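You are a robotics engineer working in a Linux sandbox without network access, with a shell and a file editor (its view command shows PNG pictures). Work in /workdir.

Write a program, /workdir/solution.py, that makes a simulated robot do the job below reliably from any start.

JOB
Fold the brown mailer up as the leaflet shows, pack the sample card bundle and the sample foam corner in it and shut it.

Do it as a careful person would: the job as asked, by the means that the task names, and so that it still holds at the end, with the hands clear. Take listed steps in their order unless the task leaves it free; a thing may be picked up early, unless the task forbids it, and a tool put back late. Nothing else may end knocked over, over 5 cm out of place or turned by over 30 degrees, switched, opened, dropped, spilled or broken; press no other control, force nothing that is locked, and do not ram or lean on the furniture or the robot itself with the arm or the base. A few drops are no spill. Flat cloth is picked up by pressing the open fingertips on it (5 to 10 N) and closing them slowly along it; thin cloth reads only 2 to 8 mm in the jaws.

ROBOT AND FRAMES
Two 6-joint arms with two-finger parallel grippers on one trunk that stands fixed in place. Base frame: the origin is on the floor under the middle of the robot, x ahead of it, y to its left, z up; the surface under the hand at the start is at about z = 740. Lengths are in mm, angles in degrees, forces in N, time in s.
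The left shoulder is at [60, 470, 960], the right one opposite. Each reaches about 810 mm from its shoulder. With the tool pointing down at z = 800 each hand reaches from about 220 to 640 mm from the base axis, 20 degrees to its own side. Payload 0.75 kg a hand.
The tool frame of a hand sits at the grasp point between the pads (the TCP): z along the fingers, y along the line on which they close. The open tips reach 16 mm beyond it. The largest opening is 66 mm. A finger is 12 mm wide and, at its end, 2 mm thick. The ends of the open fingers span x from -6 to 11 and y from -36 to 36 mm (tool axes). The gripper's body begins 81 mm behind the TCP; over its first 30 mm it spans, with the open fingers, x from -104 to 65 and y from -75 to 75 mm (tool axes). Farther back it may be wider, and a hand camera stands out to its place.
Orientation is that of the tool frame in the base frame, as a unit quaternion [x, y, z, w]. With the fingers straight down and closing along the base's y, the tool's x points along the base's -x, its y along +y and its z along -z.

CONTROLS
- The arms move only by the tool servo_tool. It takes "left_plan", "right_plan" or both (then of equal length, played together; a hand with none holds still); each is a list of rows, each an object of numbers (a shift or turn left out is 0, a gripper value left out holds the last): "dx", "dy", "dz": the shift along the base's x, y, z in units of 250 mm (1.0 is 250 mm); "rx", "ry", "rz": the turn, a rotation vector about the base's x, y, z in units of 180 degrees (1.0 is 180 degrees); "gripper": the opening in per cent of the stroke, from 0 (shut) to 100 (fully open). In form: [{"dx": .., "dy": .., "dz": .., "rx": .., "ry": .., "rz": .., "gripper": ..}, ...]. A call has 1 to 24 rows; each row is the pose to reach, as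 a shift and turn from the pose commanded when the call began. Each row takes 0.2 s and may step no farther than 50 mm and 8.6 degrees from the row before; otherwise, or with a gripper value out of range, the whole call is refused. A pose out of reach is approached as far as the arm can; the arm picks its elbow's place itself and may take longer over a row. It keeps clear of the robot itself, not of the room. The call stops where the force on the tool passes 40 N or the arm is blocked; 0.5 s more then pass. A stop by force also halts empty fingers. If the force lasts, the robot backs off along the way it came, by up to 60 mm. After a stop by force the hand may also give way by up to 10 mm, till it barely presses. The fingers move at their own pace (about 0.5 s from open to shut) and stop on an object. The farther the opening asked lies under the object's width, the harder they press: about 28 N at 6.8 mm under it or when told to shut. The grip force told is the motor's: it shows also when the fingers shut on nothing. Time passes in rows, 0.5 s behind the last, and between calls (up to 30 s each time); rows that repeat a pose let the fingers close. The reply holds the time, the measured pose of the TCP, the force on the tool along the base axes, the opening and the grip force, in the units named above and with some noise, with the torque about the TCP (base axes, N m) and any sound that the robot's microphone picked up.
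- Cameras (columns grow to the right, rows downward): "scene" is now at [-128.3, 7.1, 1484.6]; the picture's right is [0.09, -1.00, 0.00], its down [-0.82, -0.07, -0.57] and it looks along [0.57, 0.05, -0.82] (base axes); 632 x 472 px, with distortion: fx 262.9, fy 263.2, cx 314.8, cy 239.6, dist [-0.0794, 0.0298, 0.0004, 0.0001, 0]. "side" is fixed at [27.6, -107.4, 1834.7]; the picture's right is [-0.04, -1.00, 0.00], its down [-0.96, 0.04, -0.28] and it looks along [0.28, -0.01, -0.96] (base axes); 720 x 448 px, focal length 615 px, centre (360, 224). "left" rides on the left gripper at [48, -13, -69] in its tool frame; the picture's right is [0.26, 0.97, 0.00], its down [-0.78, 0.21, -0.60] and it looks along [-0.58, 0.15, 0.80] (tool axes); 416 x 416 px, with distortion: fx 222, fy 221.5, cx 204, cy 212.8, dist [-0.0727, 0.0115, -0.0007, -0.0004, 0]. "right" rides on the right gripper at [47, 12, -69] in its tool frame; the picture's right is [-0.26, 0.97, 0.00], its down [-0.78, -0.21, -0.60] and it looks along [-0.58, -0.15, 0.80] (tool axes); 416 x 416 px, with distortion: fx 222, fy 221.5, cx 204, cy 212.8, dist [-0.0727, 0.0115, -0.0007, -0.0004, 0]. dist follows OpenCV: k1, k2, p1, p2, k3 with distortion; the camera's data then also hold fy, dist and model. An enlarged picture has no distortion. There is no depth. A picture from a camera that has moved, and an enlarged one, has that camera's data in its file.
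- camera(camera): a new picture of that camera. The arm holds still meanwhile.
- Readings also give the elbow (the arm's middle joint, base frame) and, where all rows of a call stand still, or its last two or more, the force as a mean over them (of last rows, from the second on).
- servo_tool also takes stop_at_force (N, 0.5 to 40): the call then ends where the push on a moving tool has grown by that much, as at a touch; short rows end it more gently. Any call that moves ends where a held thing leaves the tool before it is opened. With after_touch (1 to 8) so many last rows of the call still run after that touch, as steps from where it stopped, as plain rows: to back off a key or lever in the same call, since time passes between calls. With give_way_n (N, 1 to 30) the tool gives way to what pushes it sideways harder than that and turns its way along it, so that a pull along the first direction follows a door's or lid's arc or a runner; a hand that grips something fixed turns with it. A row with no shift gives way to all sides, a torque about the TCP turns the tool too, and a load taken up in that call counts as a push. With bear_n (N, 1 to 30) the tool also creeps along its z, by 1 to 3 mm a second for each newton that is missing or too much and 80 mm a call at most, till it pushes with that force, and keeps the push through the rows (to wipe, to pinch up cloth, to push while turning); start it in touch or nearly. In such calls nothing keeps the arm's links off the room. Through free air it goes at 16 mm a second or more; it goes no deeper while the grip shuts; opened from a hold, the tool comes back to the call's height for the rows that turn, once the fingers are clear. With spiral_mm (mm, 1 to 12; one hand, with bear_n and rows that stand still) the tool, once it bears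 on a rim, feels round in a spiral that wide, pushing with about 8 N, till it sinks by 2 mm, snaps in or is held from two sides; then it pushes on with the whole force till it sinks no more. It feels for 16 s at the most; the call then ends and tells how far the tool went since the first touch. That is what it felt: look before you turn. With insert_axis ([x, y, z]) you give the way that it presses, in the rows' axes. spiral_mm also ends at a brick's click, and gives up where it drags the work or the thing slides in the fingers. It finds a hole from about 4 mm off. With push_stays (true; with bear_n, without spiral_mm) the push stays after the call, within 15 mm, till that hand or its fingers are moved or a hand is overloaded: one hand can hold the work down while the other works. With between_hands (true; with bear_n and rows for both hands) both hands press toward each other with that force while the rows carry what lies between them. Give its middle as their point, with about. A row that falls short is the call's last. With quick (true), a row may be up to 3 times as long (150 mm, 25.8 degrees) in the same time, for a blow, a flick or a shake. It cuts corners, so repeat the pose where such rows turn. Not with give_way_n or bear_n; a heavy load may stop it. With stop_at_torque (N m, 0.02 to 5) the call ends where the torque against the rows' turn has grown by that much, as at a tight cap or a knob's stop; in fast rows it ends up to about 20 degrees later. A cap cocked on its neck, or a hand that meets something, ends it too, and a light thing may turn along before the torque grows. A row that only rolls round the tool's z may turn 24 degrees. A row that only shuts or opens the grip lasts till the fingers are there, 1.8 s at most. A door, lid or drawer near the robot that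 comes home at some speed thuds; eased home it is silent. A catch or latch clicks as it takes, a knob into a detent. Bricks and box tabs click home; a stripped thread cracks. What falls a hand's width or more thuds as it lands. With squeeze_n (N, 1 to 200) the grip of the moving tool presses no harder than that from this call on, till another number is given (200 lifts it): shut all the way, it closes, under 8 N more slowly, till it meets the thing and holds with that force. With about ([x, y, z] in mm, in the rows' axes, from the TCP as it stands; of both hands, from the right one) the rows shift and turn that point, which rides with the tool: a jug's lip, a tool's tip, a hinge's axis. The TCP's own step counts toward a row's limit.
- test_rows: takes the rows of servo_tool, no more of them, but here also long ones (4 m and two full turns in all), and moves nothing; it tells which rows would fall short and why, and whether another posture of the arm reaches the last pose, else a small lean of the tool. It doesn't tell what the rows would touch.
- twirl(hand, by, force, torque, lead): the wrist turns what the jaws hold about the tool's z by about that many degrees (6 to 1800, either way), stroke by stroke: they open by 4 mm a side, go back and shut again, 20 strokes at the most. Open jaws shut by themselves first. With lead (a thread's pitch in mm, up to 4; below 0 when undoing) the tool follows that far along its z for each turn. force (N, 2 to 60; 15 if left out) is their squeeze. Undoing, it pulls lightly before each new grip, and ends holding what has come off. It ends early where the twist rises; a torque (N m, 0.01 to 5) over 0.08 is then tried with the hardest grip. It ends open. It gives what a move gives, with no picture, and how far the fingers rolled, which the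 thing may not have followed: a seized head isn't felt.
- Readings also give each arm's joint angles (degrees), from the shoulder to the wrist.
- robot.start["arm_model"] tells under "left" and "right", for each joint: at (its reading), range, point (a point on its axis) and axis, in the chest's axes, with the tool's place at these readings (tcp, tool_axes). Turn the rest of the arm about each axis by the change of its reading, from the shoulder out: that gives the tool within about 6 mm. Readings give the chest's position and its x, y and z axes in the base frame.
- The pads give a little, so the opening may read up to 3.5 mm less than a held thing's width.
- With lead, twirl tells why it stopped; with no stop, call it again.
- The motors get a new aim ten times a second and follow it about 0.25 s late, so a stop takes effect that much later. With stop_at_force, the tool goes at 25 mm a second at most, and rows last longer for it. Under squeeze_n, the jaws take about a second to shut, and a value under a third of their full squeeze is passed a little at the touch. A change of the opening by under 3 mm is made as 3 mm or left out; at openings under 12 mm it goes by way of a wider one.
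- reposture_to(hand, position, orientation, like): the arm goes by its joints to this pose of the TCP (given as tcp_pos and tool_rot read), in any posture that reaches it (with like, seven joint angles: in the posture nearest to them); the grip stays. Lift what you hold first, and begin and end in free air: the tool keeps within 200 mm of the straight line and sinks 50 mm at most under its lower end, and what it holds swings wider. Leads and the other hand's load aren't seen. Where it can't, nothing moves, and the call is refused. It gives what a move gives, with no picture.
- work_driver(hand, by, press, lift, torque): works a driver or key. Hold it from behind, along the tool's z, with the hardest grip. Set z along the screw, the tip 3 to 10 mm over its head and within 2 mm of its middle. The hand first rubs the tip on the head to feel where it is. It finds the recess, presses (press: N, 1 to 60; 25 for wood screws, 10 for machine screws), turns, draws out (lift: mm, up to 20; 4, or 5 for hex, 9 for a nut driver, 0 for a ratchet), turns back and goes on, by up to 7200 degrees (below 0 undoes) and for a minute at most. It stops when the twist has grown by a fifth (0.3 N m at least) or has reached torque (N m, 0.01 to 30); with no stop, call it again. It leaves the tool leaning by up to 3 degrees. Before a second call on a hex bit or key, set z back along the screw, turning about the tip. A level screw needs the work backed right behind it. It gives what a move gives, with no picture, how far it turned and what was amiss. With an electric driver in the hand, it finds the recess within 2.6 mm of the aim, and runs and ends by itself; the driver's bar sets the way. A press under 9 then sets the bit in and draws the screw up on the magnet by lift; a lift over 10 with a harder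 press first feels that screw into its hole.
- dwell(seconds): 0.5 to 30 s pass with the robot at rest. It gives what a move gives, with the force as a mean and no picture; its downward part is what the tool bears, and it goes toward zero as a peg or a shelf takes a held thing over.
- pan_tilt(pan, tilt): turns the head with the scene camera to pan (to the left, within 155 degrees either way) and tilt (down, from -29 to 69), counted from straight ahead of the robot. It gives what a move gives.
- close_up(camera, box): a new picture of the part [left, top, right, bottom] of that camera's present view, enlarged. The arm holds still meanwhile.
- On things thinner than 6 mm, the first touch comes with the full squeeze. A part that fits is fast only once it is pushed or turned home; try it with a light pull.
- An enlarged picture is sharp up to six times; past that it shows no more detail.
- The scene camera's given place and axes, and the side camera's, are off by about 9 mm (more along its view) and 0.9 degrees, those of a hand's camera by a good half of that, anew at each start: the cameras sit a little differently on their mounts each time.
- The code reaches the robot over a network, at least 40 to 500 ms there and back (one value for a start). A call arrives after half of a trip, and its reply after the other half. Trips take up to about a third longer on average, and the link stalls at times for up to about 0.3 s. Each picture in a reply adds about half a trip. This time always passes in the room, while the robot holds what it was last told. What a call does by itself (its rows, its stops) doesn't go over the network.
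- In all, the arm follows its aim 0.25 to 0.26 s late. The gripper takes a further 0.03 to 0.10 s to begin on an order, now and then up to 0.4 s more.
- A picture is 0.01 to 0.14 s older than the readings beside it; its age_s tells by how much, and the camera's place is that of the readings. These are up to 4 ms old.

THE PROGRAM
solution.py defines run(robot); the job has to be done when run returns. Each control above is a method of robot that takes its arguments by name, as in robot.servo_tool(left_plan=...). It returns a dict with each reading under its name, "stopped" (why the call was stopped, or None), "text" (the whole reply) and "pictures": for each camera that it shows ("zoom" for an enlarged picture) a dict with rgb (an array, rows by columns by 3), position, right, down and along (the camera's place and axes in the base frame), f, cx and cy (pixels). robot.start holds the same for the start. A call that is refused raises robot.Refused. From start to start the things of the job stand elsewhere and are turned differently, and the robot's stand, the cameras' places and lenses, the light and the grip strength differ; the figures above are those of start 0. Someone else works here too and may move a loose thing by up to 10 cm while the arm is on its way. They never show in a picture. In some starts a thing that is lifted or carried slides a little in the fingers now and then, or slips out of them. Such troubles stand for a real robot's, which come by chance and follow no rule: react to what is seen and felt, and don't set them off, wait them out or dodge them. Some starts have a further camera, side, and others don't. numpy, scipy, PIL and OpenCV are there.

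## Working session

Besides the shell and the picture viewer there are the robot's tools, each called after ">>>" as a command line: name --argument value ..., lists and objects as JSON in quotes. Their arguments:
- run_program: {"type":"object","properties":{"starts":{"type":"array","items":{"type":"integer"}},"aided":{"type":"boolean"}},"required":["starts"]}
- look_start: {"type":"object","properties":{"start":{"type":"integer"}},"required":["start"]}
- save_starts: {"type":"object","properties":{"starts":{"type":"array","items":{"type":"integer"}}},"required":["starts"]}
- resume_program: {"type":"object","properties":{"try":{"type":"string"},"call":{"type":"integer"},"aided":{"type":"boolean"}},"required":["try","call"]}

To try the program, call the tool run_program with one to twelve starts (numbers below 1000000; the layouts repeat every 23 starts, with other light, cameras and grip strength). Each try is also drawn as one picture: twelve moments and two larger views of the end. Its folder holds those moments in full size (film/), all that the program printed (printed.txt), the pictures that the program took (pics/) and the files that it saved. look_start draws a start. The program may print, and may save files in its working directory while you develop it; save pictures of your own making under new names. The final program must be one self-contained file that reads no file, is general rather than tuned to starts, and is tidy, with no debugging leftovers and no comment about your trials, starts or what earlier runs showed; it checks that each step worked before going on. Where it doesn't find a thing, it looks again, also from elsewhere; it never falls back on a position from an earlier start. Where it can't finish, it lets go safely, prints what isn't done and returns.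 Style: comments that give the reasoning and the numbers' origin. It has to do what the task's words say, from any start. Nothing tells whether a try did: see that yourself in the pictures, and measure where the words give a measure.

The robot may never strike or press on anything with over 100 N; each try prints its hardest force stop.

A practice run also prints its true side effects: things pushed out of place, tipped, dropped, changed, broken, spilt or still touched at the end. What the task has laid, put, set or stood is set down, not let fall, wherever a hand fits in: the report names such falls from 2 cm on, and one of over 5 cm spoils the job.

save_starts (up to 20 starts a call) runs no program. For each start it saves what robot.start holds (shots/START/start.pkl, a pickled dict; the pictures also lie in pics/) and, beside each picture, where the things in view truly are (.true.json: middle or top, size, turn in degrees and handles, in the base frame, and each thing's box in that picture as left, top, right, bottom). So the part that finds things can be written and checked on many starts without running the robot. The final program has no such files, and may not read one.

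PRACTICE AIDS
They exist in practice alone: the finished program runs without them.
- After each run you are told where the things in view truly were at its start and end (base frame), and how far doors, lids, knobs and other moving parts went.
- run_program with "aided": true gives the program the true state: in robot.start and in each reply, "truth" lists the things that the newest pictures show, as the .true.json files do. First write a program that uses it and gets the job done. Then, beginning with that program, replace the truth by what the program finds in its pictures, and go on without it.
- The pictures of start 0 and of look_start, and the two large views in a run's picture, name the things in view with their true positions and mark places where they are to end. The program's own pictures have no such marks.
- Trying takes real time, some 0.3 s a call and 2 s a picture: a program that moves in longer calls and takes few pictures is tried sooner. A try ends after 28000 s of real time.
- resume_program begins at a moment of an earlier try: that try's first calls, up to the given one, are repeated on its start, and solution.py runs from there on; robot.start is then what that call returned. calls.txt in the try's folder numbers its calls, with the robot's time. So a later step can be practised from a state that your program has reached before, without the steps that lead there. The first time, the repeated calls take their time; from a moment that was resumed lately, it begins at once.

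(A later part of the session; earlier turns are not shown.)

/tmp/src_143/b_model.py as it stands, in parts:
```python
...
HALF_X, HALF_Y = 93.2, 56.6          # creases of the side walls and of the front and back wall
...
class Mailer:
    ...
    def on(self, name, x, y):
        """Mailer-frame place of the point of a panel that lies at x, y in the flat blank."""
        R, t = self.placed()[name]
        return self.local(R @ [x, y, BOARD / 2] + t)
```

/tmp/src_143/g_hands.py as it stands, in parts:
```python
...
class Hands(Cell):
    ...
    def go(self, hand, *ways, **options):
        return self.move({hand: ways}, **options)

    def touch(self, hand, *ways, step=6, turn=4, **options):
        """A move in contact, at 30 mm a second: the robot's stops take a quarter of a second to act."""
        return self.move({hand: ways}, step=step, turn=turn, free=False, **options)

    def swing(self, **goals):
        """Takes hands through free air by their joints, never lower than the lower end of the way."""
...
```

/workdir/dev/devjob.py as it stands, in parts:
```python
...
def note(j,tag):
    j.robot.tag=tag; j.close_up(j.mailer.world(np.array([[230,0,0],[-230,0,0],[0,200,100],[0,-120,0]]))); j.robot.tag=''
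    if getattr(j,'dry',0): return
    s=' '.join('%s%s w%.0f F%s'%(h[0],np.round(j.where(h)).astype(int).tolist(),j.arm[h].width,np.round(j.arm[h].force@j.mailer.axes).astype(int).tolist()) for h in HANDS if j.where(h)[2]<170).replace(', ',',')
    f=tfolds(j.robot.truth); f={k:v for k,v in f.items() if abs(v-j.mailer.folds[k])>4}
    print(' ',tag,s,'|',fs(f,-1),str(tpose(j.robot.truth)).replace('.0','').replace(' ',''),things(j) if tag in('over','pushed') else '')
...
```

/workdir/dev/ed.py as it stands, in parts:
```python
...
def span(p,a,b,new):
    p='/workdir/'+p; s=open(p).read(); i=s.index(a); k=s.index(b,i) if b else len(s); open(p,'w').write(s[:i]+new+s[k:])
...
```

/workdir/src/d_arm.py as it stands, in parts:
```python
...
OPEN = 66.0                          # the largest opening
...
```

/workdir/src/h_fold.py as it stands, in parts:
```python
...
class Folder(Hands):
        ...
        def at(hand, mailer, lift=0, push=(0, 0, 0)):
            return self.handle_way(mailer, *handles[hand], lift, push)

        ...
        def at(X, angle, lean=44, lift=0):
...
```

```bash
cd /workdir; cat src/h_fold.py
```

```text
# ---------------------------------------------------------------- folding
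def flank(hand):
    """The hand leaning so far outward that the finger's flank, not its end, bears on a double wall."""
    return aim([-1.3 * SIDE[hand], 0.1, -1], [0, -1, 0])


def lid_spot(hand, lid, flap, reach):
    """The place on the outside of the flap (reach > 0) or of the lid (reach < 0), counted from their crease.

    The lid is 109.5 mm long and hinges on the upright back wall, 64.4 mm above the table.
    """
    a, b = np.radians([lid, lid + flap * (reach > 0)])
    return np.array([SIDE[hand] * 15, HALF_Y - 109.5 * np.sin(a) - reach * np.sin(b) + BOARD / 2 * np.cos(b),
                     64.4 + 109.5 * np.cos(a) + reach * np.cos(b) + BOARD / 2 * np.sin(b)])


class Folder(Hands):
    """The single folding moves. Each begins and ends in free air unless it says that it holds something."""

    def handles(self, goal):
        """For each hand a spot and an orientation to slide the mailer by: easy here and at the goal, and far apart."""
        folds, ends, options = self.mailer.folds, (self.mailer, goal), []
        for hand, s in SIDE.items():
            # A spot will do as long as the creases named with it are still flat.
            spots = ((30, 15, []), (70, 15, [f'{hand} front ear', f'{hand} back ear']),
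                     (125, -15, [f'{hand} outer']), (125, 35, [f'{hand} outer']),
                     (195, 0, [f'{hand} outer', f'{hand} inner']),
                     (115, 85, ['back']), (60, 88, ['back']), (55, 170, ['back']))
            leaning = [aim([0.1, 0.45 * s, -1], camera) for camera in ([0, -s, 0], [-1, 0, 0])]
            choices = [((s * x, y, 5), R) for x, y, creases in spots
                       if all(abs(folds[name]) < 8 for name in creases) for R in leaning]
            if self.mailer.rolled(hand):
                choices = [((s * 75, -24, 65), self.mailer.axes @ flank(hand))]
            options.append([(self.comfort(hand, [self.handle_way(m, *choice, -10) for m in ends], ends), choice)
                            for choice in choices])

        def merit(pair):
            """The hands need 120 mm between them, and the farther apart they are, the better they turn the mailer."""
            (left_margin, left), (right_margin, right) = pair
            apart = min((m.world(left[0]) - m.world(right[0]))[1] for m in ends)
            margins = np.array([left_margin, right_margin, (apart - 120) / 2])
            return (np.minimum(margins, 10) + 2 * np.minimum(margins, 0)).sum() + 0.04 * min(apart, 260)

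        return [choice for _, choice in max(itertools.product(*options), key=merit)]

    def handle_way(self, mailer, spot, R, lift=0, push=(0, 0, 0)):
        """A hand on a double wall turns with the mailer; a fingertip on a flat panel need not."""
        if spot[2] > 5:
            R = yawed(mailer.yaw - self.mailer.yaw) @ R
        return Way(mailer.world(spot) + lift * UP - R @ TIP, R, 0, push)

    def drag(self, goal):
        """Slides the mailer toward a place with both hands, turning it by 40 degrees at most, and looks at it."""
        start = self.mailer
        goal = start.toward(goal, min(1, 40 / max(abs(wrap(goal.yaw - start.yaw)), 1)))
        handles = dict(zip(HANDS, self.handles(goal)))
        self.say('drag', *[h[0] for h in handles.values()])

        def at(hand, mailer, lift=0, push=(0, 0, 0)):
            return self.handle_way(mailer, *handles[hand], lift, push)

        self.swing(**{hand: at(hand, start, 105) for hand in HANDS})
        self.move({hand: [at(hand, start, 11)] for hand in HANDS})
        for hand in HANDS:
            self.press(hand, at(hand, start, 0, -13 * UP))
        along = {hand: at(hand, goal).p - at(hand, start).p for hand in HANDS}
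        parts = np.linspace(0, 1, 2 + int(max(map(np.linalg.norm, along.values())) / 9))[1:]
        # The soft arms are led by the 3 N that the sliding takes under a push of 13 N.
        push = {hand: 3 * way / max(np.linalg.norm(way), 15) - 13 * UP for hand, way in along.items()}
        self.move({hand: [at(hand, start.toward(goal, part), 0, push[hand]) for part in parts] for hand in HANDS},
                  free=False)
        for hand in HANDS:
            self.shift(hand, 15 * UP, step=6, free=False)
        self.move({hand: [at(hand, goal, 105)] for hand in HANDS})
        self.rest(*HANDS)
        self.mailer = goal
        self.look()

    def place(self, goal, within=12):
        """Slides the mailer until it is near a place; after a pull that fell short, the next one aims beyond it."""
        target = goal
        for _ in range(6):
            now = self.mailer
            if now.off(goal) < within:
                return
            if now.off(goal) < 20 and now.off(target) < 20:
                target = Mailer(goal.x + (target.x - now.x) / 2, goal.y + (target.y - now.y) / 2, goal.yaw)
            self.drag(target)
        if self.mailer.off(goal) > 2 * within:
            raise Failed('the mailer could not be slid into place')

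    def grip_at(self, crease, outward, camera):
        """Makes poses with one fingertip at a crease, or inset from it, and the hand tilted up from the other."""
        crease, outward = np.array([*crease, 4.0]), np.array([*outward, 0.0])

        def grip(tilt, opening, width=None, inset=0, lift=0, force=0):
            R = rot(np.cross(outward, UP), tilt) @ aim(-UP, camera)
            tip = finger(R, -outward, width or opening)
            return self.way(crease - inset * outward + lift * UP, R, opening, tip, -force * UP)

        return grip

    def land(self, hand, grip, inset, force, clear=0.8):
        """Stands the inner fingertip on its spot with the outer one clear degrees off the table; returns that tilt.

        The board is 3 mm thick, which is 2.6 degrees across the open hand, so the level is found by touch.
        """
        arm = self.arm[hand]
        inward = self.mailer.axes.T @ (grip(0, OPEN, inset=1).p - grip(0, OPEN).p)
        spot = self.mailer.local(grip(0, OPEN, inset=inset).p + grip(0, OPEN).R @ TIP) + OPEN / 2 * inward

        def tips():
            return [self.where(hand, finger(arm.pose()[1], self.mailer.axes @ inward * s, OPEN)) for s in (1, -1)]

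        # The probing is done 4 mm farther out, where the outer finger is sure to find the table.
        self.swing(**{hand: grip(-2, OPEN, inset=inset - 4, lift=100)})
        self.settle(hand, grip(2, OPEN, inset=inset - 4, lift=12))
        self.press(hand, grip(2, OPEN, inset=inset - 4, force=14))
        board = tips()[0]
        self.touch(hand, grip(-6, OPEN, inset=inset - 4, force=9))
        wanted = np.clip(np.degrees((tips()[1][2] - board[2]) / OPEN) + clear, -2.8, -1)
        level, miss = wanted, (spot - board) @ inward - 4
        for _ in range(4):
            arm.trim = arm.trim + self.mailer.axes @ inward * miss
            self.touch(hand, grip(level + 1, OPEN, inset=inset, lift=8))
            bears = self.press(hand, grip(level, OPEN, inset=inset, force=force))
            inner, outer = tips()
            miss, tilt = (spot - inner) @ inward, np.degrees((outer[2] - inner[2]) / OPEN)
            self.say('landed', inner - spot, tilt, wanted, arm.force)
            if tilt > wanted + 1.4:                  # the outer finger stands on the board's edge
                spot, miss = spot - 1.5 * inward, miss - 1.5
                continue
            level += wanted - tilt
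            if bears and abs(miss) < 1.8:            # the jaws are 3 mm wider than the panel
                break
        return level

    def first_lift(self, hand, grip, span, tilt, force=21):
        """Tilts a flat panel up: one fingertip stands on its crease, the other takes its free edge, span mm away.

        Only the friction of the inner fingertip holds against the squeeze, so that is limited to 0.6 of the push.
        Returns whether the jaws met the edge; if they shut much further than the span, they have slid over it.
        """
        while tilt > 25 and self.comfort(hand, [grip(tilt + 3, OPEN)]) == -np.inf:
            tilt -= 3
        level, shut = self.land(hand, grip, 1, force), span - 14
        closed = self.touch(hand, *[grip(level, shut, (OPEN + span) / 2, inset=1, force=force)] * 2,
                            steady=True, squeeze_n=0.6 * force)
        held = self.arm[hand].width
        self.say('bitten', held, self.reply[hand + '_grip_force'], self.arm[hand].force)
        met = closed and held > span - 11
        if met:
            self.touch(hand, grip(tilt, shut, held, force=0.75 * force), turn=6)
            self.say('tilted', self.arm[hand].width, self.reply[hand + '_grip_force'], self.arm[hand].force)
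            # Leaning by over 40 degrees, a fingertip catches in the board and would carry it off.
            self.touch(hand, grip(25, shut, held, force=12), turn=6)
        self.shift(hand, 0 * UP, OPEN, free=False, squeeze_n=200)
        self.shift(hand, 10 * UP, free=False)
        self.go(hand, grip(25, OPEN, lift=110))
        return met

    def hook_lid(self):
        """One finger slides under the lifted wing and raises the lid far enough for the hand to get behind it."""
        def at(X, angle, lean=44, lift=0):
            # The tip keeps to the lower half of the gap under the wing; on the table it would jam.
            height = lift + (BOARD / 2 if angle else 0.25 * min(self.mailer.folds['left wing'], 22))
            a = np.radians(angle)
            R = rot([1, 0, 0], 0.4 * angle) @ aim([np.tan(np.radians(lean)), 0, -1], [0, 1, 0])
            # The wing is widest 122 mm from the back wall's crease, about which the whole lid turns.
            point = [X, HALF_Y + 122 * np.cos(a), height + 122 * np.sin(a)]
            return self.way(point, R, 40, finger(R, [-1, 0, 0], 40))

        self.swing(left=at(-200, 0, lift=95))
        self.go('left', at(-160, 0, lift=10))
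        self.touch('left', at(-150, 0), at(-108, 0), step=9)
        self.note('under')
        self.touch('left', at(-98, 8, 48), at(-92, 20, 55), at(-90, 35, 60), at(-90, 57, 60), step=9)
        self.note('hooked')
        self.touch('left', at(-92, 32, 60), at(-125, 12, 52), step=14)
        self.go('left', at(-190, 14, 52), at(-220, 14, 52, 70))

    def fold_back(self):
        """The shut fingers go under the raised lid from the side and push the back wall over to 128 degrees.

        They slide down the lid onto the wall itself as it rises, or the lid's own crease would give instead.
        """
        def at(angle, radius, toward_wrist, X=-56, force=0):
            a = np.radians(angle)
            point = [X, HALF_Y + radius * np.cos(a), BOARD / 2 + radius * np.sin(a)]
            push = force * np.array([0, -np.sin(a), np.cos(a)])
            return self.way(point, aim(-np.array(toward_wrist), -UP), 0, push=push)

        # The hand lies as flat as its body allows, to pass between the table and the lid.
        low, flat, steep = (-0.75, 0.38, 0.55), (-0.85, 0.45, 0.28), (-0.65, 0.55, 0.52)
        self.swing(left=at(29, 220, low, -150))
        self.go('left', at(8, 190, low, -115))
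        self.touch('left', at(8.3, 177, low, -66), step=10)
        self.note('in')
        self.touch('left', at(20, 172, flat), at(33, 150, flat), at(45, 110, flat, force=1), at(58, 82, flat, force=1),
                   at(70, 68, flat, -50, 2), step=12)
        self.note('70')
        self.touch('left', at(85, 55, steep, -25, 3), at(100, 52, steep, -5, 4), at(114, 50, steep, 0, 6),
                   at(128, 50, steep, 0, 10))
        self.note('over')
        self.touch('left', at(110, 51, steep, 0), at(85, 55, steep, -20), at(52, 60, steep), step=12)
        self.go('left', at(45, 150, steep, -200))

    def raise_front(self, hand):
        """Shuts the hand over the lifted wall, whose edge rides up the outer finger; True if it did."""
        grip = self.grip_at((SIDE[hand] * 48, -HALF_Y), (0, -1), [SIDE[hand], 0, 0])
        self.swing(**{hand: grip(-1, OPEN, inset=3, lift=110)})
        self.settle(hand, grip(-1, OPEN, inset=3, lift=45))
        self.press(hand, grip(-1, OPEN, inset=3, force=10))
        self.touch(hand, *[grip(-1, opening, inset=3, force=10) for opening in (58, 50, 40, 30, 20, 12)])
        self.note('shut %.0f' % self.reply[hand + '_grip_force'])
        stood = self.arm[hand].width < 25
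        if stood:
            self.touch(hand, grip(15, 12, inset=3, force=10))
        self.touch(hand, grip(0, 60, inset=6, lift=8), step=10)
        self.go(hand, grip(0, 60, inset=6, lift=100))
        return stood

    def overfold_front(self, hand):
        """The shut fingertips lead the front wall over to 154 degrees, from where it springs back to nearly upright."""
        s = SIDE[hand]
        R = aim([-0.1 * s, 0.28, -1], [s, 0, 0])

        def at(angle, radius=50, force=0):
            a = np.radians(angle)
            point = [35 * s, -HALF_Y - radius * np.cos(a), BOARD / 2 + radius * np.sin(a)]
            return self.way(point, R, 0, push=force * np.array([0, np.sin(a), np.cos(a)]))

        self.swing(**{hand: at(60, 140)})
        self.go(hand, at(50, 100), at(29, 64))
        self.touch(hand, at(33, 54), at(45, 42, 1), at(70, 42, 1), at(100, 47, 3), at(130, force=5), step=8)
        self.note('130')
        self.touch(hand, at(143, force=13), at(154, force=24), step=3)
        self.note('152')
        self.touch(hand, at(140), at(110), at(80), at(60), step=14)
        self.go(hand, at(70, 140))

    def sweep_front_ear(self, hand):
        """Leads the ear past a right angle with one finger's inner face, low down, or the wall would fold instead."""
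        s = SIDE[hand]

        def at(angle, radius=40, z=10, opening=34):
            a, roll = np.radians([angle, np.clip(angle, -30, 90)])
            ahead = np.array([-s * np.sin(roll), np.cos(roll), 0])
            lean = np.interp(angle, [45, 95, 115], [0.14, 0, -0.15])
            R = aim([0, lean, -1], [s * np.cos(roll), np.sin(roll), 0])
            point = [s * (90 + radius * np.cos(a)), radius * np.sin(a) - HALF_Y, z]
            return self.way(point, R, opening, finger(R, -ahead, opening))

        # The ear hangs outward by up to 50 degrees, so the finger comes down beyond that.
        self.swing(**{hand: at(-62, 42, 110, 50)})
        self.go(hand, at(-62, 42, 14, 50), step=20)
        self.touch(hand, *[at(angle) for angle in (-30, 0, 30, 60, 90, 112)], step=7, turn=7)
        self.note('112')
        self.touch(hand, at(90), at(65), at(42), step=12, turn=8)
        self.go(hand, at(42, 40, 85))

    def pinch_front_ear(self, hand):
        """One finger takes the ear on round while the other backs the wall, which would keep any outward bend."""
        s = SIDE[hand]
        R = aim([-0.2 * s, 0, -1], [s, 0, 0])

        def at(angle, radius, behind, z=34):
            a = np.radians(angle)
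            opening = radius * np.sin(a) + behind
            point = [s * (90 + radius * np.cos(a)), radius * np.sin(a) - HALF_Y, z]
< truncated lines 271-289 >
...h_front_ear(hand)

    def fold_back_ear(self, hand):
        """The shut fingertips get under the ear of the leaning back wall and lead it round to 150 degrees."""
        s, ear = SIDE[hand], f'{hand} back ear'

        def at(angle, radius=42, up=18, lift=0):
            # Close to the wall's foot, a push has little leverage to fold the wall instead.
            point = self.mailer.but({ear: angle}).on(ear, s * (90 + radius), HALF_Y + up)
            late = np.interp(angle, [90, 160], [0, 1])
            return self.way(point + lift * UP, aim([-s * (0.8 - 0.45 * late), 0.12 * late, -1], [s, 0, 0]), 0)

        def beside(X, Y, z):
            return self.way([s * X, Y, z], aim([-s * 0.8, 0, -1], [s, 0, 0]), 0)

        self.swing(**{hand: beside(230, 92, 110)})
        self.go(hand, beside(175, 92, 14))
        self.touch(hand, beside(134, 90, 10), step=10)
        self.touch(hand, *[at(angle, 44, 12) for angle in (0, 25, 50)])
        self.note('50')
        self.touch(hand, *[at(angle) for angle in (75, 100, 125)])
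        self.note('125')
        self.touch(hand, at(150))
        self.note('150')
        self.touch(hand, at(115), at(90), at(60, 50), step=12, turn=8)
        self.go(hand, at(45, 75, lift=85))

    def clamp_ear(self, hand):
        """Grips a back ear and holds it down on the base: that stands the back wall upright and pins the mailer."""
        s, ear = SIDE[hand], f'{hand} back ear'
        now = self.mailer.folds['back']

        def at(wall, opening, lift=0, force=0):
            point = self.mailer.but({'back': wall, ear: 90}).on(ear, s * 123, HALF_Y + 22)
            R = aim([0, np.interp(wall, [55, 90], [0.05, 0.27]), -1], [0, 1, 0])      # leaning away from the lid
            return self.way(point + lift * UP, R, opening, push=-force * UP)

        self.swing(**{hand: at(now, 50, 90)})
        self.go(hand, at(now, 50), step=20)
        self.touch(hand, *[at(now, 0)] * 3, steady=True)
        self.note('gripped')
        self.touch(hand, *[at(wall, 0, force=force) for wall, force in zip(np.linspace(now, 92, 4)[1:], (4, 8, 20))])
        self.note('clamped')

    def raise_side(self, hand, to):
        """One finger slides in under the lifted inner wall and raises the outer wall, which springs back by 45 degrees.

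        The hand leans outward, so that the finger goes in like a wedge.
        """
        s = SIDE[hand]
        R = aim([-s * np.tan(np.radians(44)), 0.08, -1], [0, 1, 0])

        def at(radius, angle, opening=OPEN):
            a = np.radians(angle)
            point = [s * (HALF_X + radius * np.cos(a)), 0, radius * np.sin(a)]
            return self.way(point, R, opening, finger(R, [s, 0, 0], opening))

        # From the outer wall's crease it is 63 mm to its other edge and 132 mm to the inner wall's free edge.
        self.swing(**{hand: at(175, 31, 40)})
        self.go(hand, at(145, 8, 40))
        self.touch(hand, at(138, 2, 40), at(79, 3, 40), step=9)
        self.note('under')
        for part in ((at(70, 15, 40), at(58, 28, 46)), (at(52, 45, 60),), (at(52, 62), at(54, to))):
            self.touch(hand, *part)
            self.note('raised')
        self.touch(hand, at(60, 50), at(110, 32), step=14)
        self.note('left it')
        self.go(hand, at(175, 36), at(205, 46))

    def roll_side(self, hand):
        """Rolls a raised side wall over the ears with the open hand, and ends holding the double wall squeezed.

        The inner finger leads the inner wall in and down, while the outer one follows behind the outer wall.
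        """
        s = SIDE[hand]

        def at(u, z, lean, opening, force=0):
            """The inner fingertip u mm out from the middle; the finished wall is 65 mm high, its middle at u = 90."""
            R = aim([-s * np.tan(np.radians(lean)), 0.22, -1], [0, 1, 0])
            return self.way([s * u, 10, z], R, opening, finger(R, [-s, 0, 0], opening), -force * UP)

        if self.mailer.folds[f'{hand} top'] < 20:
            u, _, z = np.abs(self.mailer.on(f'{hand} inner', s * 225.4, 0))      # the free edge
            start = max(u + 14, 200), min(z - 18, 76), 1
            over = [(*place, OPEN) for place in ((160, 85, 3), (107, 92, 7), (90, 88, 15), (74, 81, 24), (62, 75, 25))]
            over.append((61, 74, 25, 52))
        else:
            # A wall that has sprung back lies like a roof. The outer finger has to pass under its ridge, 50 mm up, and
            # the inner one over its free edge, 83 mm up, or the inner wall would jam edgewise between the pads.
            start, over = (115, 93, 44), [(56, 92, 44, OPEN), (58, 83, 38, 54)]
        self.swing(**{hand: at(200, 170, 1, OPEN)})
        self.go(hand, at(*start, OPEN))
        # The outer finger stands the outer wall upright first, or the inner wall would come down on top of an ear.
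        self.touch(hand, *[at(*place) for place in over], at(60, 74, 25, 41), step=5, turn=3)
        self.note('roll 74')
        self.touch(hand, at(60, 62, 15, 39), at(61, 51, 8, 37), step=5, turn=3)
        self.note('roll 61')
        self.touch(hand, at(66, 46, 5, 32), at(74, 45, 2, 24), at(80, 46, 0, 17), at(86, 47, 0, 6, 2),
                   *[at(89, 47, 0, 0, 5)] * 3, step=5, turn=3)
        self.note('roll 89')

    def seat_side(self, hand):
        """While one hand squeezes the double wall, the other presses its ridge down until the tabs click.

        The jaws creep shut on three boards, 9 mm. If they stay wider, an ear is caught and pressing would only crush
        it; if they shut further, the wall has been missed.
        """
        s, other = SIDE[hand], OTHER[hand]
        for _ in range(6):
            if self.arm[hand].width > 3 * BOARD:
                self.take(self.robot.dwell(seconds=1))
        if not 5 < self.arm[hand].width < 14:
            return
        middle = self.where(hand)
        # The other hand lies nearly level and reaches across from the front, under the first one's body.
        lean, turn = np.radians([70, 35])
        fingers = [s * np.sin(lean) * np.cos(turn), np.sin(lean) * np.sin(turn), -np.cos(lean)]
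        R = rot(fingers, 12 * s) @ aim(fingers, -UP)

        def at(back, lift, force=0):
            return self.way([middle[0] + 7 * s, middle[1] - 48, 75 + lift] - back * R[:, 2], R, 0, push=-force * UP)

        self.reposture(other, at(120, 30).p, at(120, 30).R, -1)
        self.go(other, at(50, 10), at(0, 9), step=20)
        self.note('over')
        clicks, self.patience = self.clicks, self.patience + 1
        self.press(other, at(0, 0, 8))
        self.touch(other, at(0, -1, 22))
        # The squeeze holds the wall and the ears by friction, so it is eased as the tabs go down into their slots.
        p, grip = self.arm[hand].pose(self.arm[hand].wanted)
        for squeeze in (9, 5, 3):
            self.touch(hand, *[Way(p, grip, 0, -7 * UP)] * 3, squeeze_n=squeeze)
        self.foot(hand, 'eased')
        self.touch(hand, *[Way(p, grip, 20)] * 3, squeeze_n=200)
        self.foot(hand, 'opened')
        # The readings run some 6 N above the push, and the robot stops at 40 N.
        for force in (25, 28, 31, 34):
            if self.clicks > clicks or not self.touch(other, at(0, -2, force)):
                break
            self.foot(hand, 'pressed %d' % force)
        self.shift(other, 7 * UP, step=6, free=False)
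        self.go(other, at(50, 6), at(120, 30))

    def hold_edge(self, hand, Y, force):
        """Bears on a double wall's outer edge with the flank lying flat, clear of the lid and its wings."""
        s = SIDE[hand]
        self.hold(hand, (s * 87, Y, 69), aim([-3.7 * s, 0, -1], [0, -1, 0]), force)

    def hold_wall(self, hand, Y, force):
        """Bears on a double wall with the finger's flank; its thin end would cut into the narrow top strip."""
        self.hold(hand, (SIDE[hand] * 75, Y, 65), flank(hand), force)

    def turn_wing(self, hand, to, rest):
        """Grips a wing by its faces, turns it about its crease and lets it back to rest; False if it was not there.

        A mere push on a wing that stands out sideways would fold the lid instead.
        """
        s, wing = SIDE[hand], f'{hand} wing'
        now, lid = self.mailer.folds[wing], self.mailer.folds['lid']

        def at(angle, opening, lid=0, back=0):
            # The fingers lie in the wing's plane and lean out by 30 degrees, which keeps the hand off the flap.
            bent = self.mailer.but({wing: angle, 'lid': lid})
            tip, beside, above = (bent.on(wing, s * x, y) for x, y in ((108, 175), (137, 175), (126, 205)))
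            R = aim(tip - above, beside - tip)
            return self.way(tip - back * R[:, 2], R, opening)

        self.swing(**{hand: at(now, 50, lid, 120)})
        self.go(hand, at(now, 50, lid), step=20)
        self.touch(hand, *[at(now, 0, lid)] * 3, steady=True)
        self.note('wing gripped')
        gripped = self.arm[hand].width > 1
        if gripped:
            parts = np.linspace(0, 1, 9)[1:]
            self.touch(hand, *[at(now + part * (to - now), 0, lid * (1 - part)) for part in parts], turn=6)
            self.note('wing turned')
            self.touch(hand, at(to, 24), at((to + rest) / 2, 34), at(rest, 44), turn=8)
            now, lid = rest, 0
        self.go(hand, at(now, 44, lid), at(now, 44, lid, 90), step=20)
        self.mailer = self.mailer.but({wing: now})
        return gripped

    def wing_way(self, hand, angle, radius, opening, out=0, lift=0):
        """The front fingertip on a circle round the wing's crease, well above the wing's rounded lower edge."""
        s, a = SIDE[hand], np.radians(angle)
        R = aim([-1.8 * s, 0, -1], [s, 0, 0])
        point = [s * (82 + radius * np.cos(a) + out), HALF_Y - radius * np.sin(a), 108 + lift]
        return self.way(point, R, opening, finger(R, [0, -1, 0], opening))

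    def pinch_wing(self, hand):
        """One finger takes the wing on round, the other stays behind the lid; True if they then hold the two flat."""
        at = functools.partial(self.wing_way, hand)
        self.swing(**{hand: at(40, 36, 48, 120, 75)})
        self.go(hand, at(40, 36, 48, 10), step=25)
        self.follow(hand, at(65, 35, 52), at(85, 35, 54))
        self.note('85')
        self.follow(hand, at(108, 36, 54), at(132, 37, 48))
        self.note('132')
        self.arm[hand].trim = self.arm[hand].trim / 2
        self.touch(hand, at(155, 37, 26), *[at(175, 37, 0)] * 3, step=9)
        self.shift(hand, 0 * UP, free=False)
        self.note('pinched')
        return 3.5 < self.arm[hand].width < 12       # two boards read 6 mm

    def release_wing(self, hand):
        """Opens the pinch along the wing's arc, so that the wing springs back gently, to just past a right angle."""
        at = functools.partial(self.wing_way, hand)
        self.arm[hand].trim = np.zeros(3)
        self.touch(hand, at(172, 37, 12), at(150, 40, 32), at(120, 48, 60), at(85, 56, 66, 0, 8), step=14)
        self.go(hand, at(30, 110, 66, 0, 80))

    def lid_way(self, hand, point, lean, opening, front=True, force=0):
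        """The front (or back) fingertip at a point; high up the hand leans toward its shoulder to stay in reach."""
        s = SIDE[hand]
        R = aim([-s * np.interp(point[2], [90, 160], [0.2, 0.6]), np.tan(np.radians(lean)), -1], [s, 0, 0])
        return self.way(point, R, opening, finger(R, [0, -1 if front else 1, 0], opening), -force * UP)

    def fold_flap(self, hand):
        """The shut fingertips lead the flap forward to 118 degrees; the other hand has to steady the lid."""
        def at(flap, reach=42, lean=0):
            return self.lid_way(hand, lid_spot(hand, 3, flap, reach), lean, 0)

        # The flap is 58 mm long, so the fingers pass over it at 75 mm.
        self.swing(**{hand: at(0, 85)})
        self.go(hand, at(-20, 75), at(-28, 46), step=25)
        self.follow(hand, *[at(flap) for flap in (0, 25, 50, 75)])
        self.note('75')
        self.follow(hand, at(97, 40, 5), at(118, 40, 12))
        self.note('118')
        self.arm[hand].trim = np.zeros(3)
        self.touch(hand, at(90), at(60, 46), step=14)
        self.go(hand, at(45, 90))

    def open_lid(self, hand):
        """Pushes a lid that hangs half shut back upright, with the finger's flank under the flap's free edge."""
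        def at(lid, clear=0):
            edge = lid_spot(hand, lid, self.mailer.folds['flap'], 58)
            return self.lid_way(hand, edge + [0, -2 - clear, -14], 35, 0)

        lid = self.mailer.folds['lid']
        start = at(lid, 22)
        self.swing(**{hand: Way(start.p + 95 * UP, start.R, 0)})
        self.go(hand, start, step=25)
        self.follow(hand, *[at(angle) for angle in np.linspace(lid, -9, 6)], step=12, give=10)
        self.note('opened')
        self.shift(hand, [0, -60, 0], step=15, free=False)
        self.shift(hand, [SIDE[hand] * 150, 0, 20])

    def shut_lid(self, hand):
        """The front finger bends the flap and leads the lid down; the back finger then cradles the lid against it.

        The flap's edge passes inside the front wall only if the flap is held at 112 degrees or more until the lid has
        come to 67 degrees. The other hand has to hold the box, and is taken away at the end.
        """
        spot, at = functools.partial(lid_spot, hand), functools.partial(self.lid_way, hand)

        def cradle(lid, flap, reach, back):
            point = spot(lid, flap, reach)
            gap = spot(lid, flap, -back) - point
            return at(point, np.degrees(np.arctan2(gap[2], gap[1])), min(np.linalg.norm(gap), OPEN))

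        lid, flap = self.mailer.folds['lid'], self.mailer.folds['flap']
        self.swing(**{hand: at(spot(lid, flap, 42) + 55 * UP, -5, 54)})
        self.go(hand, at(spot(lid, flap - 15, 48), -8, 54), step=25)
        self.follow(hand, at(spot(lid + 3, 85, 40), -10, 54), at(spot(lid + 2, 104, 40), -12, 49))
        self.note('0/104')
        self.follow(hand, cradle(lid + 4, 112, 39, 30), cradle(max(lid + 4, 22), 113, 38, 33))
        self.note('22/113')
        self.follow(hand, cradle(36, 115, 38, 40), cradle(50, 118, 38, 48))
        self.note('50/118')
        self.follow(hand, cradle(58, 118, 36, 48), cradle(67, 112, 28, 48))
        self.note('67/112')
        # The jaws open only little by little, so that the lid cannot spring up and let the flap out again.
        self.touch(hand, at(spot(72, 0, -44), 3, 50, False, 2), at(spot(80, 0, -40), -5, 56, False, 4))
        self.note('80')
        self.touch(hand, at(spot(90, 0, -38), -5, OPEN, False, 11))
        self.note('90')
        # The other hand leaves first, outward, while this one keeps the box down.
        self.shift(OTHER[hand], [SIDE[hand] * -8, 0, 4], step=4, free=False)
        self.shift(OTHER[hand], [SIDE[hand] * -50, 0, 25], step=15)
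        self.note('left')
        self.touch(hand, at(spot(90, 0, -38) + 25 * UP, -5, OPEN, False))
        self.go(hand, at(spot(90, 0, -38) + 110 * UP, -5, OPEN, False))
```

```bash
cd /workdir; cat /tmp/r2.py; grep -n "def t10" -A32 dev/r1.py; grep -n "def go" -A40 dev/r1.py | head -70
```

```text
from go import *
j=begin(Dry(),Job,'/workdir/runs/144_start824/ck_429.pkl')
for hand in HANDS:
    s=SIDE[hand]; arm=j.arm[hand]; j.mailer=Mailer(395,10,-90,j.mailer.folds)
    def at(u,z,l,f,o=OPEN):
        R=aim([-s*np.tan(np.radians(l)),f,-1],[0,1,0]); return j.way([s*u,10,z],R,o,finger(R,[-s,0,0],o))
    for a in ((200,170,1,.22),(60,74,25,.22,41),(105,82,24,.22),(115,85,32,.22),(115,88,38,.22),(115,93,44,.22),(56,92,44,.22),(115,88,38,0),(56,88,38,0),(115,88,38,-.15),(56,88,38,-.15),(115,88,38,.45),(56,88,38,.45)):
        w=at(*a); q=arm.posture(w.p,w.R); print(hand,a,None if q is None else np.degrees(q).round())
162:def t10(robot, ck):
163-    out = sys.stdout; j = adopt(robot, ck)
164-    try:
165-        back = min(j.mailer.folds['back'] + 8, 90); outer, top, inner = 'right outer', 'right top', 'right inner'
166-        upright = dict.fromkeys((outer, top, inner, 'front', 'back', 'right front ear', 'right back ear'), 90)
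167-        sprung = [{outer: 50, top: 39, inner: 71, 'back': back}, {outer: 50, top: 2, inner: 64, 'back': back}]
168-        j.look_among([upright, {}] + sprung, ['right wing']); j.look({}, [outer, 'back']); check(j, 'roof')
169-        j.lock_right_side(); print('LOCKED', file=out)
170-    except Failed as e: print('FAILED', e, file=out)
171-    finally: sys.stdout = out; end(j)
143:    def goto(p, R, bend):
144-        out = ''
145-        for extra in ([0, 0, 0], [0, 0, 0], [0, 0, 0], [0, 0, 25], [0, 40, 25], [0, 80, 50]):
146-            t = j.reply['time']
147-            try: j.reposture(other, p + extra, R, bend); return out + 'ok%.1f' % (j.reply['time'] - t)
148-            except Blocked as e: out += 'x'; why.add(str(e.__cause__))
149-        return out
150-    for k in range(n):
151-        o = rng.uniform(-9, 9, 3).round(); Q = spin(np.radians(rng.uniform(-3, 3, 3)))
152-        a = goto(w.p + o, Q @ w.R, -1); b = goto(home[0] + rng.uniform(-5, 5, 3), home[1], 1)
153-        print(*o.astype(int), a, b, end=' | ')
154-    print(why)
155-def adopt(robot, ck):
156-    """dev: takes over a resumed try with the calibration of another try of the same start; the hands must be at rest."""
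157-    j = begin(robot, Job, '/workdir/runs/%s/ck_%s.pkl' % tuple(ck.split(':'))); j.cheat = False; j.take(robot.start)
158-    for h, a in j.arm.items():
159-        a.wanted = a.q; a.command = a.q - a.lag(a.q, 0); a.push = np.zeros(3); a.trail = []; j.reposture(h, REST[h], DOWN)
160-    sys.stdout = open('notes.txt', 'w', buffering=1)
161-    return j
162-def t10(robot, ck):
163-    out = sys.stdout; j = adopt(robot, ck)
164-    try:
165-        back = min(j.mailer.folds['back'] + 8, 90); outer, top, inner = 'right outer', 'right top', 'right inner'
166-        upright = dict.fromkeys((outer, top, inner, 'front', 'back', 'right front ear', 'right back ear'), 90)
167-        sprung = [{outer: 50, top: 39, inner: 71, 'back': back}, {outer: 50, top: 2, inner: 64, 'back': back}]
168-        j.look_among([upright, {}] + sprung, ['right wing']); j.look({}, [outer, 'back']); check(j, 'roof')
169-        j.lock_right_side(); print('LOCKED', file=out)
170-    except Failed as e: print('FAILED', e, file=out)
171-    finally: sys.stdout = out; end(j)
```

```bash
cd /workdir; cat src/j_job.py
```

```text
# ---------------------------------------------------------------- the job
def swept(stations):
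    """Points of the flat blank's outline as it is slid through some places."""
    corners = np.vstack([panel['outline'] for panel in PANELS.values()]) @ np.eye(2, 3)
    return np.vstack([a.toward(b, part).world(corners)
                      for a, b in zip(stations, stations[1:]) for part in np.linspace(0.15, 1, 7)])


class Job(Packer):
    """The steps of the job, each with its check and its repeats."""

    def __init__(self, robot):
        super().__init__(robot)
        self.for_back = self.for_front = self.for_ears = self.for_box = None      # where the mailer is worked on

    def work_place(self, x, y, yaw, footholds):
        """The place nearest to x, y at which the fingertips find the table under the given spots of the mailer."""
        def cost(place):
            short = 6 - depth_in(self.room.table, place.world([(*spot, 0) for spot in footholds])).min()
            return 20 * max(short, 0) + 2 * abs(place.x - x) + abs(place.y - y)

        return min((Mailer(x + dx, y + dy, yaw) for dx in range(0, 31, 10) for dy in range(-100, 1, 10)), key=cost)

    def route(self, goal):
        """Places to slide the blank through so that its lid passes the leaflet."""
        start = self.mailer
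        routes = [[goal]] + [[Mailer(start.x, y, yaw), goal]
                             for y in (goal.y, goal.y + 45) for yaw in (start.yaw, goal.yaw)]
        return max(routes, key=lambda route: min(self.room.off_leaflet(swept([start] + route)), 10) - 2 * len(route))

    def clear(self):
        """Takes both hands off the mailer and to rest."""
        for hand in HANDS:
            if self.arm[hand].push.any():
                self.let_go(hand)
        self.rest(*HANDS)

    def attempt(self, act, place=None):
        """Does a step with the mailer in its place, anew if it was moved meanwhile, and takes the hands away.

        One stop may be the joints' friction; at the second the step is broken off. Returns whether it was carried out.
        """
        for _ in range(4):
            trouble, done, self.patience = None, False, 1
            try:
                if place:
                    self.place(place)
                done = act() is not False
            except (Moved, Blocked) as reason:
                trouble = reason
            self.patience = np.inf
            if trouble:
                self.say('TROUBLE', trouble)
                self.retreat()
            self.clear()
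            if not isinstance(trouble, Moved):
                return done
            self.look()
        raise trouble

    def crease(self, name, least, expected, place, act, tries=4):
        """Works a crease, with the mailer in its place, until it is seen to stay folded by at least so much."""
        while self.mailer.folds[name] < least:
            if tries == 0:
                raise Failed(f'the {name} panel does not stay folded')
            tries -= 1
            self.look(expected if self.attempt(act, place) else {}, [name])

    def loosen(self, name, least, most, hand, place, crease, outward, camera, span):
        """Lifts a flat panel toward most degrees, again and again, until it stays far enough up for a finger."""
        misses = 0

        def act():
            nonlocal misses
            # The outer finger has only 2 mm to spare beside the panel, so each miss moves the aim farther out.
            spot = np.array(crease) + 1.5 * (misses % 4) * np.array(outward)
            tilt = min(54, most - max(self.mailer.folds[name], 0))      # keeps the hand's body 20 mm up
            misses += not self.first_lift(hand, self.grip_at(spot, outward, camera), span, tilt)

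        self.crease(name, least, {name: least + 5}, place, act, 9)

    def make_space(self):
        """Chooses the work places and takes the two things out of the mailer's way to them.

        At these places both arms reach the parts in hand with the gripper clear of the robot's deck. For the back wall
        the mailer is turned so that the left arm gets behind the lid; later its front wall faces the robot.
        """
        self.for_back = self.work_place(338, 112, -65, [(60, -120), (-150, 178)])
        self.for_front = self.work_place(395, 10, -90, [(-232, -26), (232, -26), (-125, -95), (125, -95)])
        self.for_box = self.work_place(345, self.for_front.y, -90, [(-235, 0), (235, 0)])
        self.for_ears = Mailer(self.for_box.x - 7, self.for_box.y, -94)
        lying = swept([self.mailer] + self.route(self.for_back))
        later = swept([self.for_back, self.for_front, self.for_box])
        for name in PACKING:
            self.put_aside(name, np.vstack([lying, later[later[:, 0] < 540]]))      # by then the lid is raised
        self.look()
        for place in self.route(self.for_back)[:-1]:
            self.place(place, 25)

    def raise_back_wall(self):
        def act():
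            self.hold('right', (75, -41), aim([-0.75, 0, -1], [0, -1, 0]))
            if self.mailer.folds['back'] < 16:
                self.hook_lid()
            self.fold_back()

        # The front wall's first lift needs the room that the lid will take.
        self.loosen('front', 22, 68, 'left', self.for_back, (60, -HALF_Y), (0, -1), [-1, 0, 0], 63)
        self.loosen('left wing', 10, 45, 'left', self.for_back, (-82, 178), (-1, 0), [0, 1, 0], 56)
        # The lid's weight keeps the wall leaning until the side walls catch its ears.
        self.crease('back', 44, {'back': 58}, self.for_back, act)

    def raise_front_wall(self):
        def act():
            self.hold('right', (76, 20), aim([-0.75, 0.05, -1], [1, 0, 0]), 19)
            if self.mailer.folds['front'] > 42 or self.raise_front('left'):
                self.overfold_front('left')

        # The first lifts of the inner walls need the room that the ears will take.
        for hand, s in SIDE.items():
            self.loosen(f'{hand} inner', 14, 60, hand, self.for_front, (s * 163.1, -26), (s, 0), [0, -1, 0], 63)
        # Leaning out by over 18 degrees, the wall would hold its ears too high for the side walls to roll over.
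        expected = {'front': 84, 'left front ear': -30, 'right front ear': -30}
        self.crease('front', 72, expected, self.for_front, act)

    def fold_ear(self, hand, wall, spot, R):
        """Folds one ear while the other hand pins the base at a spot."""
        place, fold = (self.for_front, self.fold_front_ear) if wall == 'front' else (self.for_ears, self.fold_back_ear)

        def act():
            self.hold(OTHER[hand], spot, R)
            fold(hand)

        ear = f'{hand} {wall} ear'
        self.crease(ear, 68, {ear: 86}, place, act)

    def fold_ears(self):
        """The pinning hand keeps as far from the working one as the ears already folded allow."""
        from_left = aim([0.75, 0, -1], [-0.87, -0.5, 0])
        self.fold_ear('left', 'front', (66, 5), aim([-0.7, 0, -1], [1, 0, 0]))
        self.fold_ear('right', 'front', (-75, 30), from_left)
        self.fold_ear('right', 'back', (-75, 30), from_left)
        self.fold_ear('left', 'back', (20, 0), aim([-0.2, 0, -1], [-1, 0, 0]))

    def lock_side(self, hand, roll, get_ready=lambda: None):
        """Rolls a side wall in and seats its tabs, until it is seen to stay upright with the hands off."""
        outer, top, inner = (f'{hand} {part}' for part in ('outer', 'top', 'inner'))
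        upright = dict.fromkeys((outer, top, inner, 'front', 'back', f'{hand} front ear', f'{hand} back ear'), 90)

        def act():
            # Under a wall that has sprung back there is no room for a finger to slide the mailer by.
            self.place(self.for_front, 12 if self.mailer.folds[top] < 20 else 40)
            roll()
            self.seat_side(hand)
            self.shift(hand, 0 * UP, OPEN)
            self.shift(hand, [0, -20, 90])

        for _ in range(5):
            get_ready()
            # A wall that is not locked springs back, its top strip creased or not, and so does the back wall.
            back = min(self.mailer.folds['back'] + 8, 90)
            sprung = [{outer: 50, top: 39, inner: 71, 'back': back}, {outer: 50, top: 2, inner: 64, 'back': back}]
            self.attempt(act)
            if self.look_among([upright, {}] + sprung, [f'{hand} wing']):
                # The tabs have caught; a push on the middle of the wall takes them right home.
                self.attempt(lambda: self.hold_wall(hand, -10, 24))
                self.look(upright)
                return
            self.look({}, [outer, 'back'])
        raise Failed(f'the {hand} wall is not locked')

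    def lock_right_side(self):
        def lift():
            self.hold('left', (-25, 0), aim([0.22, 0, -1], [1, -0.2, 0]), 22)
            self.raise_side('right', 88)

        def get_ready():
            # The back ear stands out over the wall. Coming down, it slides inward on a slope of over 30 degrees, but
            # sticks on a flatter one and pins the wall down.
            self.crease('right outer', 26, {'right outer': 40}, self.for_front, lift)
            self.look({}, ['back'])

        def roll():
            # The back ear only goes into the wall if the back wall is held upright.
            self.clamp_ear('left')
            self.roll_side('right')
            self.shift('left', 0 * UP, 30)
            self.shift('left', [0, -25, 110])

        self.lock_side('right', roll, get_ready)

    def lock_left_side(self):
        def roll():
            self.hold('right', (46, 2), aim([-0.22, 0.28, -1], [0, 1, 0]), 24)
            if self.mailer.folds['left outer'] < 24:
                # The wing, which was bent to lift the lid by, would now be in the wall's way.
                if self.mailer.folds['left wing'] > 6:
                    self.turn_wing('left', -14, 0)
                self.raise_side('left', 76)
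                self.mailer = self.mailer.but({'left outer': 32})
            self.roll_side('left')
            # Up between the walls and out past the lid.
            self.shift('right', [4, 0, 14], step=6, free=False)
            self.shift('right', [25, -15, 75])
            self.shift('right', [60, -40, 20])

        self.lock_side('left', roll)

    def pack_both(self):
        """The two things are 123 mm wide together and must end between the wings' lower edges, at X = -68 and 74.

        The open fingers cannot put the bundle that far left, nor the foam right against it, so each is pushed there.
        """
        self.place(self.for_box)
        for name, end, limit in (('card bundle', -9.5, -30), ('foam corner', 16, 32)):
            self.push_left(self.pack(name, self.for_box), end, limit)
            self.lift_off(PACKING[name][0])

    def survey_lid(self, expected):
        """Measures the lid, its flap and its wings by their silhouettes; returns the scene camera's view.

        From the front a leaning lid looks like a folded flap, so the right hand's camera adds a view from the side.
        A wing that is folded far enough shows in neither, and keeps its expected angle unless it is seen to stand out.
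        """
        front = self.look(expected)
        self.swing(right=self.way([265, -10, 300], aim([-0.15, 0, -1], [1, 0, 0]), OPEN))
        side = self.hand_view('right')
        side = View(side.data, white_balance(side)).at(side.position, side.axes)
        self.rest('right')
        self.mailer = fit_lid([front, side], self.mailer)
        self.say('lid', *[self.mailer.folds[name] for name in carried('lid')])
        return front

    def crease_lid(self):
        """Does whatever is still to do until the lid stands upright with its wings and its flap folded in."""
        def upright():
            self.hold_edge('left', -10, 18)
            self.open_lid('right')

        def wing(hand):
            self.hold_wall(OTHER[hand], -20, 20)
            # Turned to 110 degrees, a wing springs back to 58, where the pinch can take it up.
            if self.mailer.folds[f'{hand} wing'] < 48 and not self.turn_wing(hand, 110, 58):
                return False
            pinched = self.pinch_wing(hand)
            if pinched and hand == 'left':           # the pinch steadies the lid for its flap
                self.touch('left', Way(*self.arm['left'].pose(), 0, -7 * UP))
                self.let_go('right')
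                self.fold_flap('right')
                self.rest('right')
            self.release_wing(hand)
            return pinched

        for _ in range(8):
            folds = self.mailer.folds
            # A wing short of a right angle would come down on the side wall instead of inside it.
            if folds['lid'] > 20:
                act, expected = upright, {}
            elif folds['right wing'] < 85:
                act, expected = functools.partial(wing, 'right'), {'right wing': 95}
            elif folds['left wing'] < 85 or folds['flap'] < 48:
                act, expected = functools.partial(wing, 'left'), {'left wing': 102}
            else:
                return
            self.survey_lid(expected if self.attempt(act, self.for_box) else {})
        raise Failed('the wings and the flap do not stay folded')

    def fold_wings(self):
        self.survey_lid({'left wing': 0, 'right wing': 0})
        self.crease_lid()

    def is_flush(self, view):
        """Shut, the top is one evenly lit plane right up to the front wall.

        The flap of a lid that is 6 mm ajar shows as a strip half as bright as the top.
        """
        top = [[(X, Y, 66) for X in range(-70, 71, 2)] for Y in range(-51, 47, 2)]
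        # A high percentile of each row passes over the print.
        rows = np.percentile(sample(view.bright, view.project(self.mailer.world(top))), 80, axis=1)
        self.say('flush?', rows.min() / rows.max())
        return rows.min() > 0.8 * rows.max()

    def shut(self):
        """Shuts the lid until it is seen to stay flush, with flap and wings inside, after the hands have left."""
        def tuck():
            self.hold_edge('left', -10, 18)
            self.shut_lid('right')

        tucked = False
        for _ in range(5):
            if tucked:                               # the flap is inside, so a push on the lid is all that is missing
                self.attempt(lambda: self.hold('right', (10, -30, 66), aim([-0.2, 0, -1], [1, 0, 0]), 22))
            else:
                self.crease_lid()
                self.attempt(tuck, self.for_box)
            view = self.survey_lid({'flap': 90})
            folds = self.mailer.folds
            tucked = folds['lid'] > 66 and min(folds[name] for name in carried('lid')[1:]) > 70
            if tucked and folds['lid'] > 84 and self.is_flush(view):
                return
        raise Failed('the lid is not shut')

    def steps(self):
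        return [('cal', 'finding the mailer', self.prepare),
                ('space', 'making room', self.make_space),
                ('back', 'raising the back wall', self.raise_back_wall),
                ('front', 'raising the front wall', self.raise_front_wall),
                ('ears', 'folding the ears in', self.fold_ears),
                ('right', 'locking the right wall', self.lock_right_side),
                ('left', 'locking the left wall', self.lock_left_side),
                ('packed', 'packing the card bundle and the foam corner', self.pack_both),
                ('wings', 'folding the wings and the flap in', self.fold_wings),
                ('shut', 'shutting the lid', self.shut)]

    def back_off(self):
        """Lets go by undoing the last moves, which also puts back what a hand carries, and takes the hands away."""
        self.patience = np.inf
        with contextlib.suppress(Failed, self.robot.Refused):
            self.retreat()
            self.clear()


def run(robot):
    job = Job(robot)
    steps = job.steps()
    for number, (_, _, step) in enumerate(steps):
        try:
            step()
        except Exception as reason:                  # whatever went wrong, the hands must not stay on the work
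            job.back_off()
            print(f'Stopped: {reason}. Not done:', ', '.join(title for _, title, _ in steps[number:]) + '.')
            break
    else:
        print('The mailer is folded, packed and shut.')
    for name in job.fallen:
        print(f'Not as asked: the {name} was not set down, but slipped out of the jaws and fell into the box.')
```

```bash
cd /workdir; cp /tmp/src_143/h_fold.py src/; grep -n "outer\|inner\|HALF_X =" src/b_model.py | head -20
cat > /tmp/e1.py <<'EOF'
from ed import *
span(H, "        if self.mailer.folds[f'{hand} top'] < 20:\n            u, _, z", "        self.note('roll 74')", '''        if self.mailer.folds[f'{hand} top'] < 20:
            u, _, z = np.abs(self.mailer.on(f'{hand} inner', s * 225.4, 0))      # the free edge
            start = max(u + 14, 200), min(z - 18, 76), 1, OPEN
            over = [(*place, OPEN) for place in ((160, 85, 3), (107, 92, 7), (90, 88, 15), (74, 81, 24), (62, 75, 25))]
            over.append((61, 74, 25, 52))
        else:
            # A wall that has sprung back lies like a roof, 56 mm wide. With the jaws narrower than that, the outer
            # finger gets under its ridge before the inner one passes its free edge, so it cannot jam between the pads.
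            u, _, z = np.abs(self.mailer.on(f'{hand} outer', s * (HALF_X + 63), 0))      # the ridge
            start = u - 20, z + 40, 25, 50
            over = (u - 33, z + 20, 25, 50), (u - 44, z + 18, 25, 50), (70, 72, 25, 46)
        self.swing(**{hand: at(200, 170, 1, OPEN)})
        self.go(hand, at(*start))
        # The outer finger stands the outer wall upright first, or the inner wall would come down on top of an ear.
        self.touch(hand, *[at(*place) for place in over], at(60, 74, 25, 41), step=5, turn=3)
''')
EOF
cat dev/ed.py; cd dev; PYTHONPATH=.:$PYTHONPATH python3 /tmp/e1.py; cd ..; diff /tmp/src_143/h_fold.py src/h_fold.py
```

```text
10:    A side wall is double: 'outer' stands up, the narrow 'top' passes over the ears, and 'inner' comes down behind them.
33:        add_side(hand, 'outer', 'base', 93.2, [(93.2, -58), (156.3, -58), (156.3, 58), (93.2, 58)], [0, 2])
34:        add_side(hand, 'top', f'{hand} outer', 156.3, [(156.3, -54), (163.1, -54), (163.1, 54), (156.3, 54)], [])
35:        add_side(hand, 'inner', f'{hand} top', 163.1,
82:        return self.folds[f'{hand} top'] + self.folds[f'{hand} inner'] > 160
def sub(p,old,new):
    p='/workdir/'+p; s=open(p).read(); assert s.count(old)==1,(p,old,s.count(old)); open(p,'w').write(s.replace(old,new))
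def span(p,a,b,new):
    p='/workdir/'+p; s=open(p).read(); i=s.index(a); k=s.index(b,i) if b else len(s); open(p,'w').write(s[:i]+new+s[k:])
A,B,C,D,E,F,G,H,I,J=['src/'+n+'.py' for n in 'a_geom b_model c_vision d_arm e_find f_cell g_hands h_fold i_pack j_job'.split()]
372,373c372,374
<             start = max(u + 14, 200), min(z - 18, 76), 1
<             over = (160, 85, 3), (107, 92, 7), (90, 88, 15), (74, 81, 24)
---
>             start = max(u + 14, 200), min(z - 18, 76), 1, OPEN
>             over = [(*place, OPEN) for place in ((160, 85, 3), (107, 92, 7), (90, 88, 15), (74, 81, 24), (62, 75, 25))]
>             over.append((61, 74, 25, 52))
375,376c376,380
<             # A wall that has sprung back lies like a roof; the outer finger has to pass under its ridge.
<             start, over = (105, 82, 24), ((88, 77, 25), (74, 76, 25))
---
>             # A wall that has sprung back lies like a roof, 56 mm wide. With the jaws narrower than that, the outer
>             # finger gets under its ridge before the inner one passes its free edge, so it cannot jam between the pads.
>             u, _, z = np.abs(self.mailer.on(f'{hand} outer', s * (HALF_X + 63), 0))      # the ridge
>             start = u - 20, z + 40, 25, 50
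>             over = (u - 33, z + 20, 25, 50), (u - 44, z + 18, 25, 50), (70, 72, 25, 46)
378c382
<         self.go(hand, at(*start, OPEN))
---
>         self.go(hand, at(*start))
380,381c384
<         self.touch(hand, *[at(*place, OPEN) for place in over], at(62, 75, 25, OPEN), at(61, 74, 25, 52),
<                    at(60, 74, 25, 41), step=5, turn=3)
---
>         self.touch(hand, *[at(*place) for place in over], at(60, 74, 25, 41), step=5, turn=3)
```

```bash
cd /workdir; grep -n "HALF_X" src/a_geom.py src/b_model.py | head -3; sed -i "s/s \* (HALF_X + 63), 0))      # the ridge/s * 156.3, 0))      # the ridge/" src/h_fold.py; grep -n "the ridge$" src/h_fold.py
printf "import sys; sys.path.insert(0,'/workdir/dev')\nfrom r1 import *\ndef run(robot): t10(robot,'144_start824:429')\n" > solution.py; cat dev/n.sh; ls runs | tail -5
```

```text
src/b_model.py:4:HALF_X, HALF_Y = 93.2, 56.6          # creases of the side walls and of the front and back wall
378:            u, _, z = np.abs(self.mailer.on(f'{hand} outer', s * 156.3, 0))      # the ridge
#!/bin/bash
# notes of the last run, or of run $1 (e.g. 109_start3); $2 = width
d=$(ls -d /workdir/runs/${1:-}* | tail -1); [ -d /workdir/runs/$1 -a -n "$1" ] && d=/workdir/runs/$1
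sed 's/ (the readings are from after the stop)//; s/; the commanded pose is now the measured one//' $d/notes.txt | cut -c1-${2:-175}
145_start824
146_start824
147_start824
148_start824
149_start824
```

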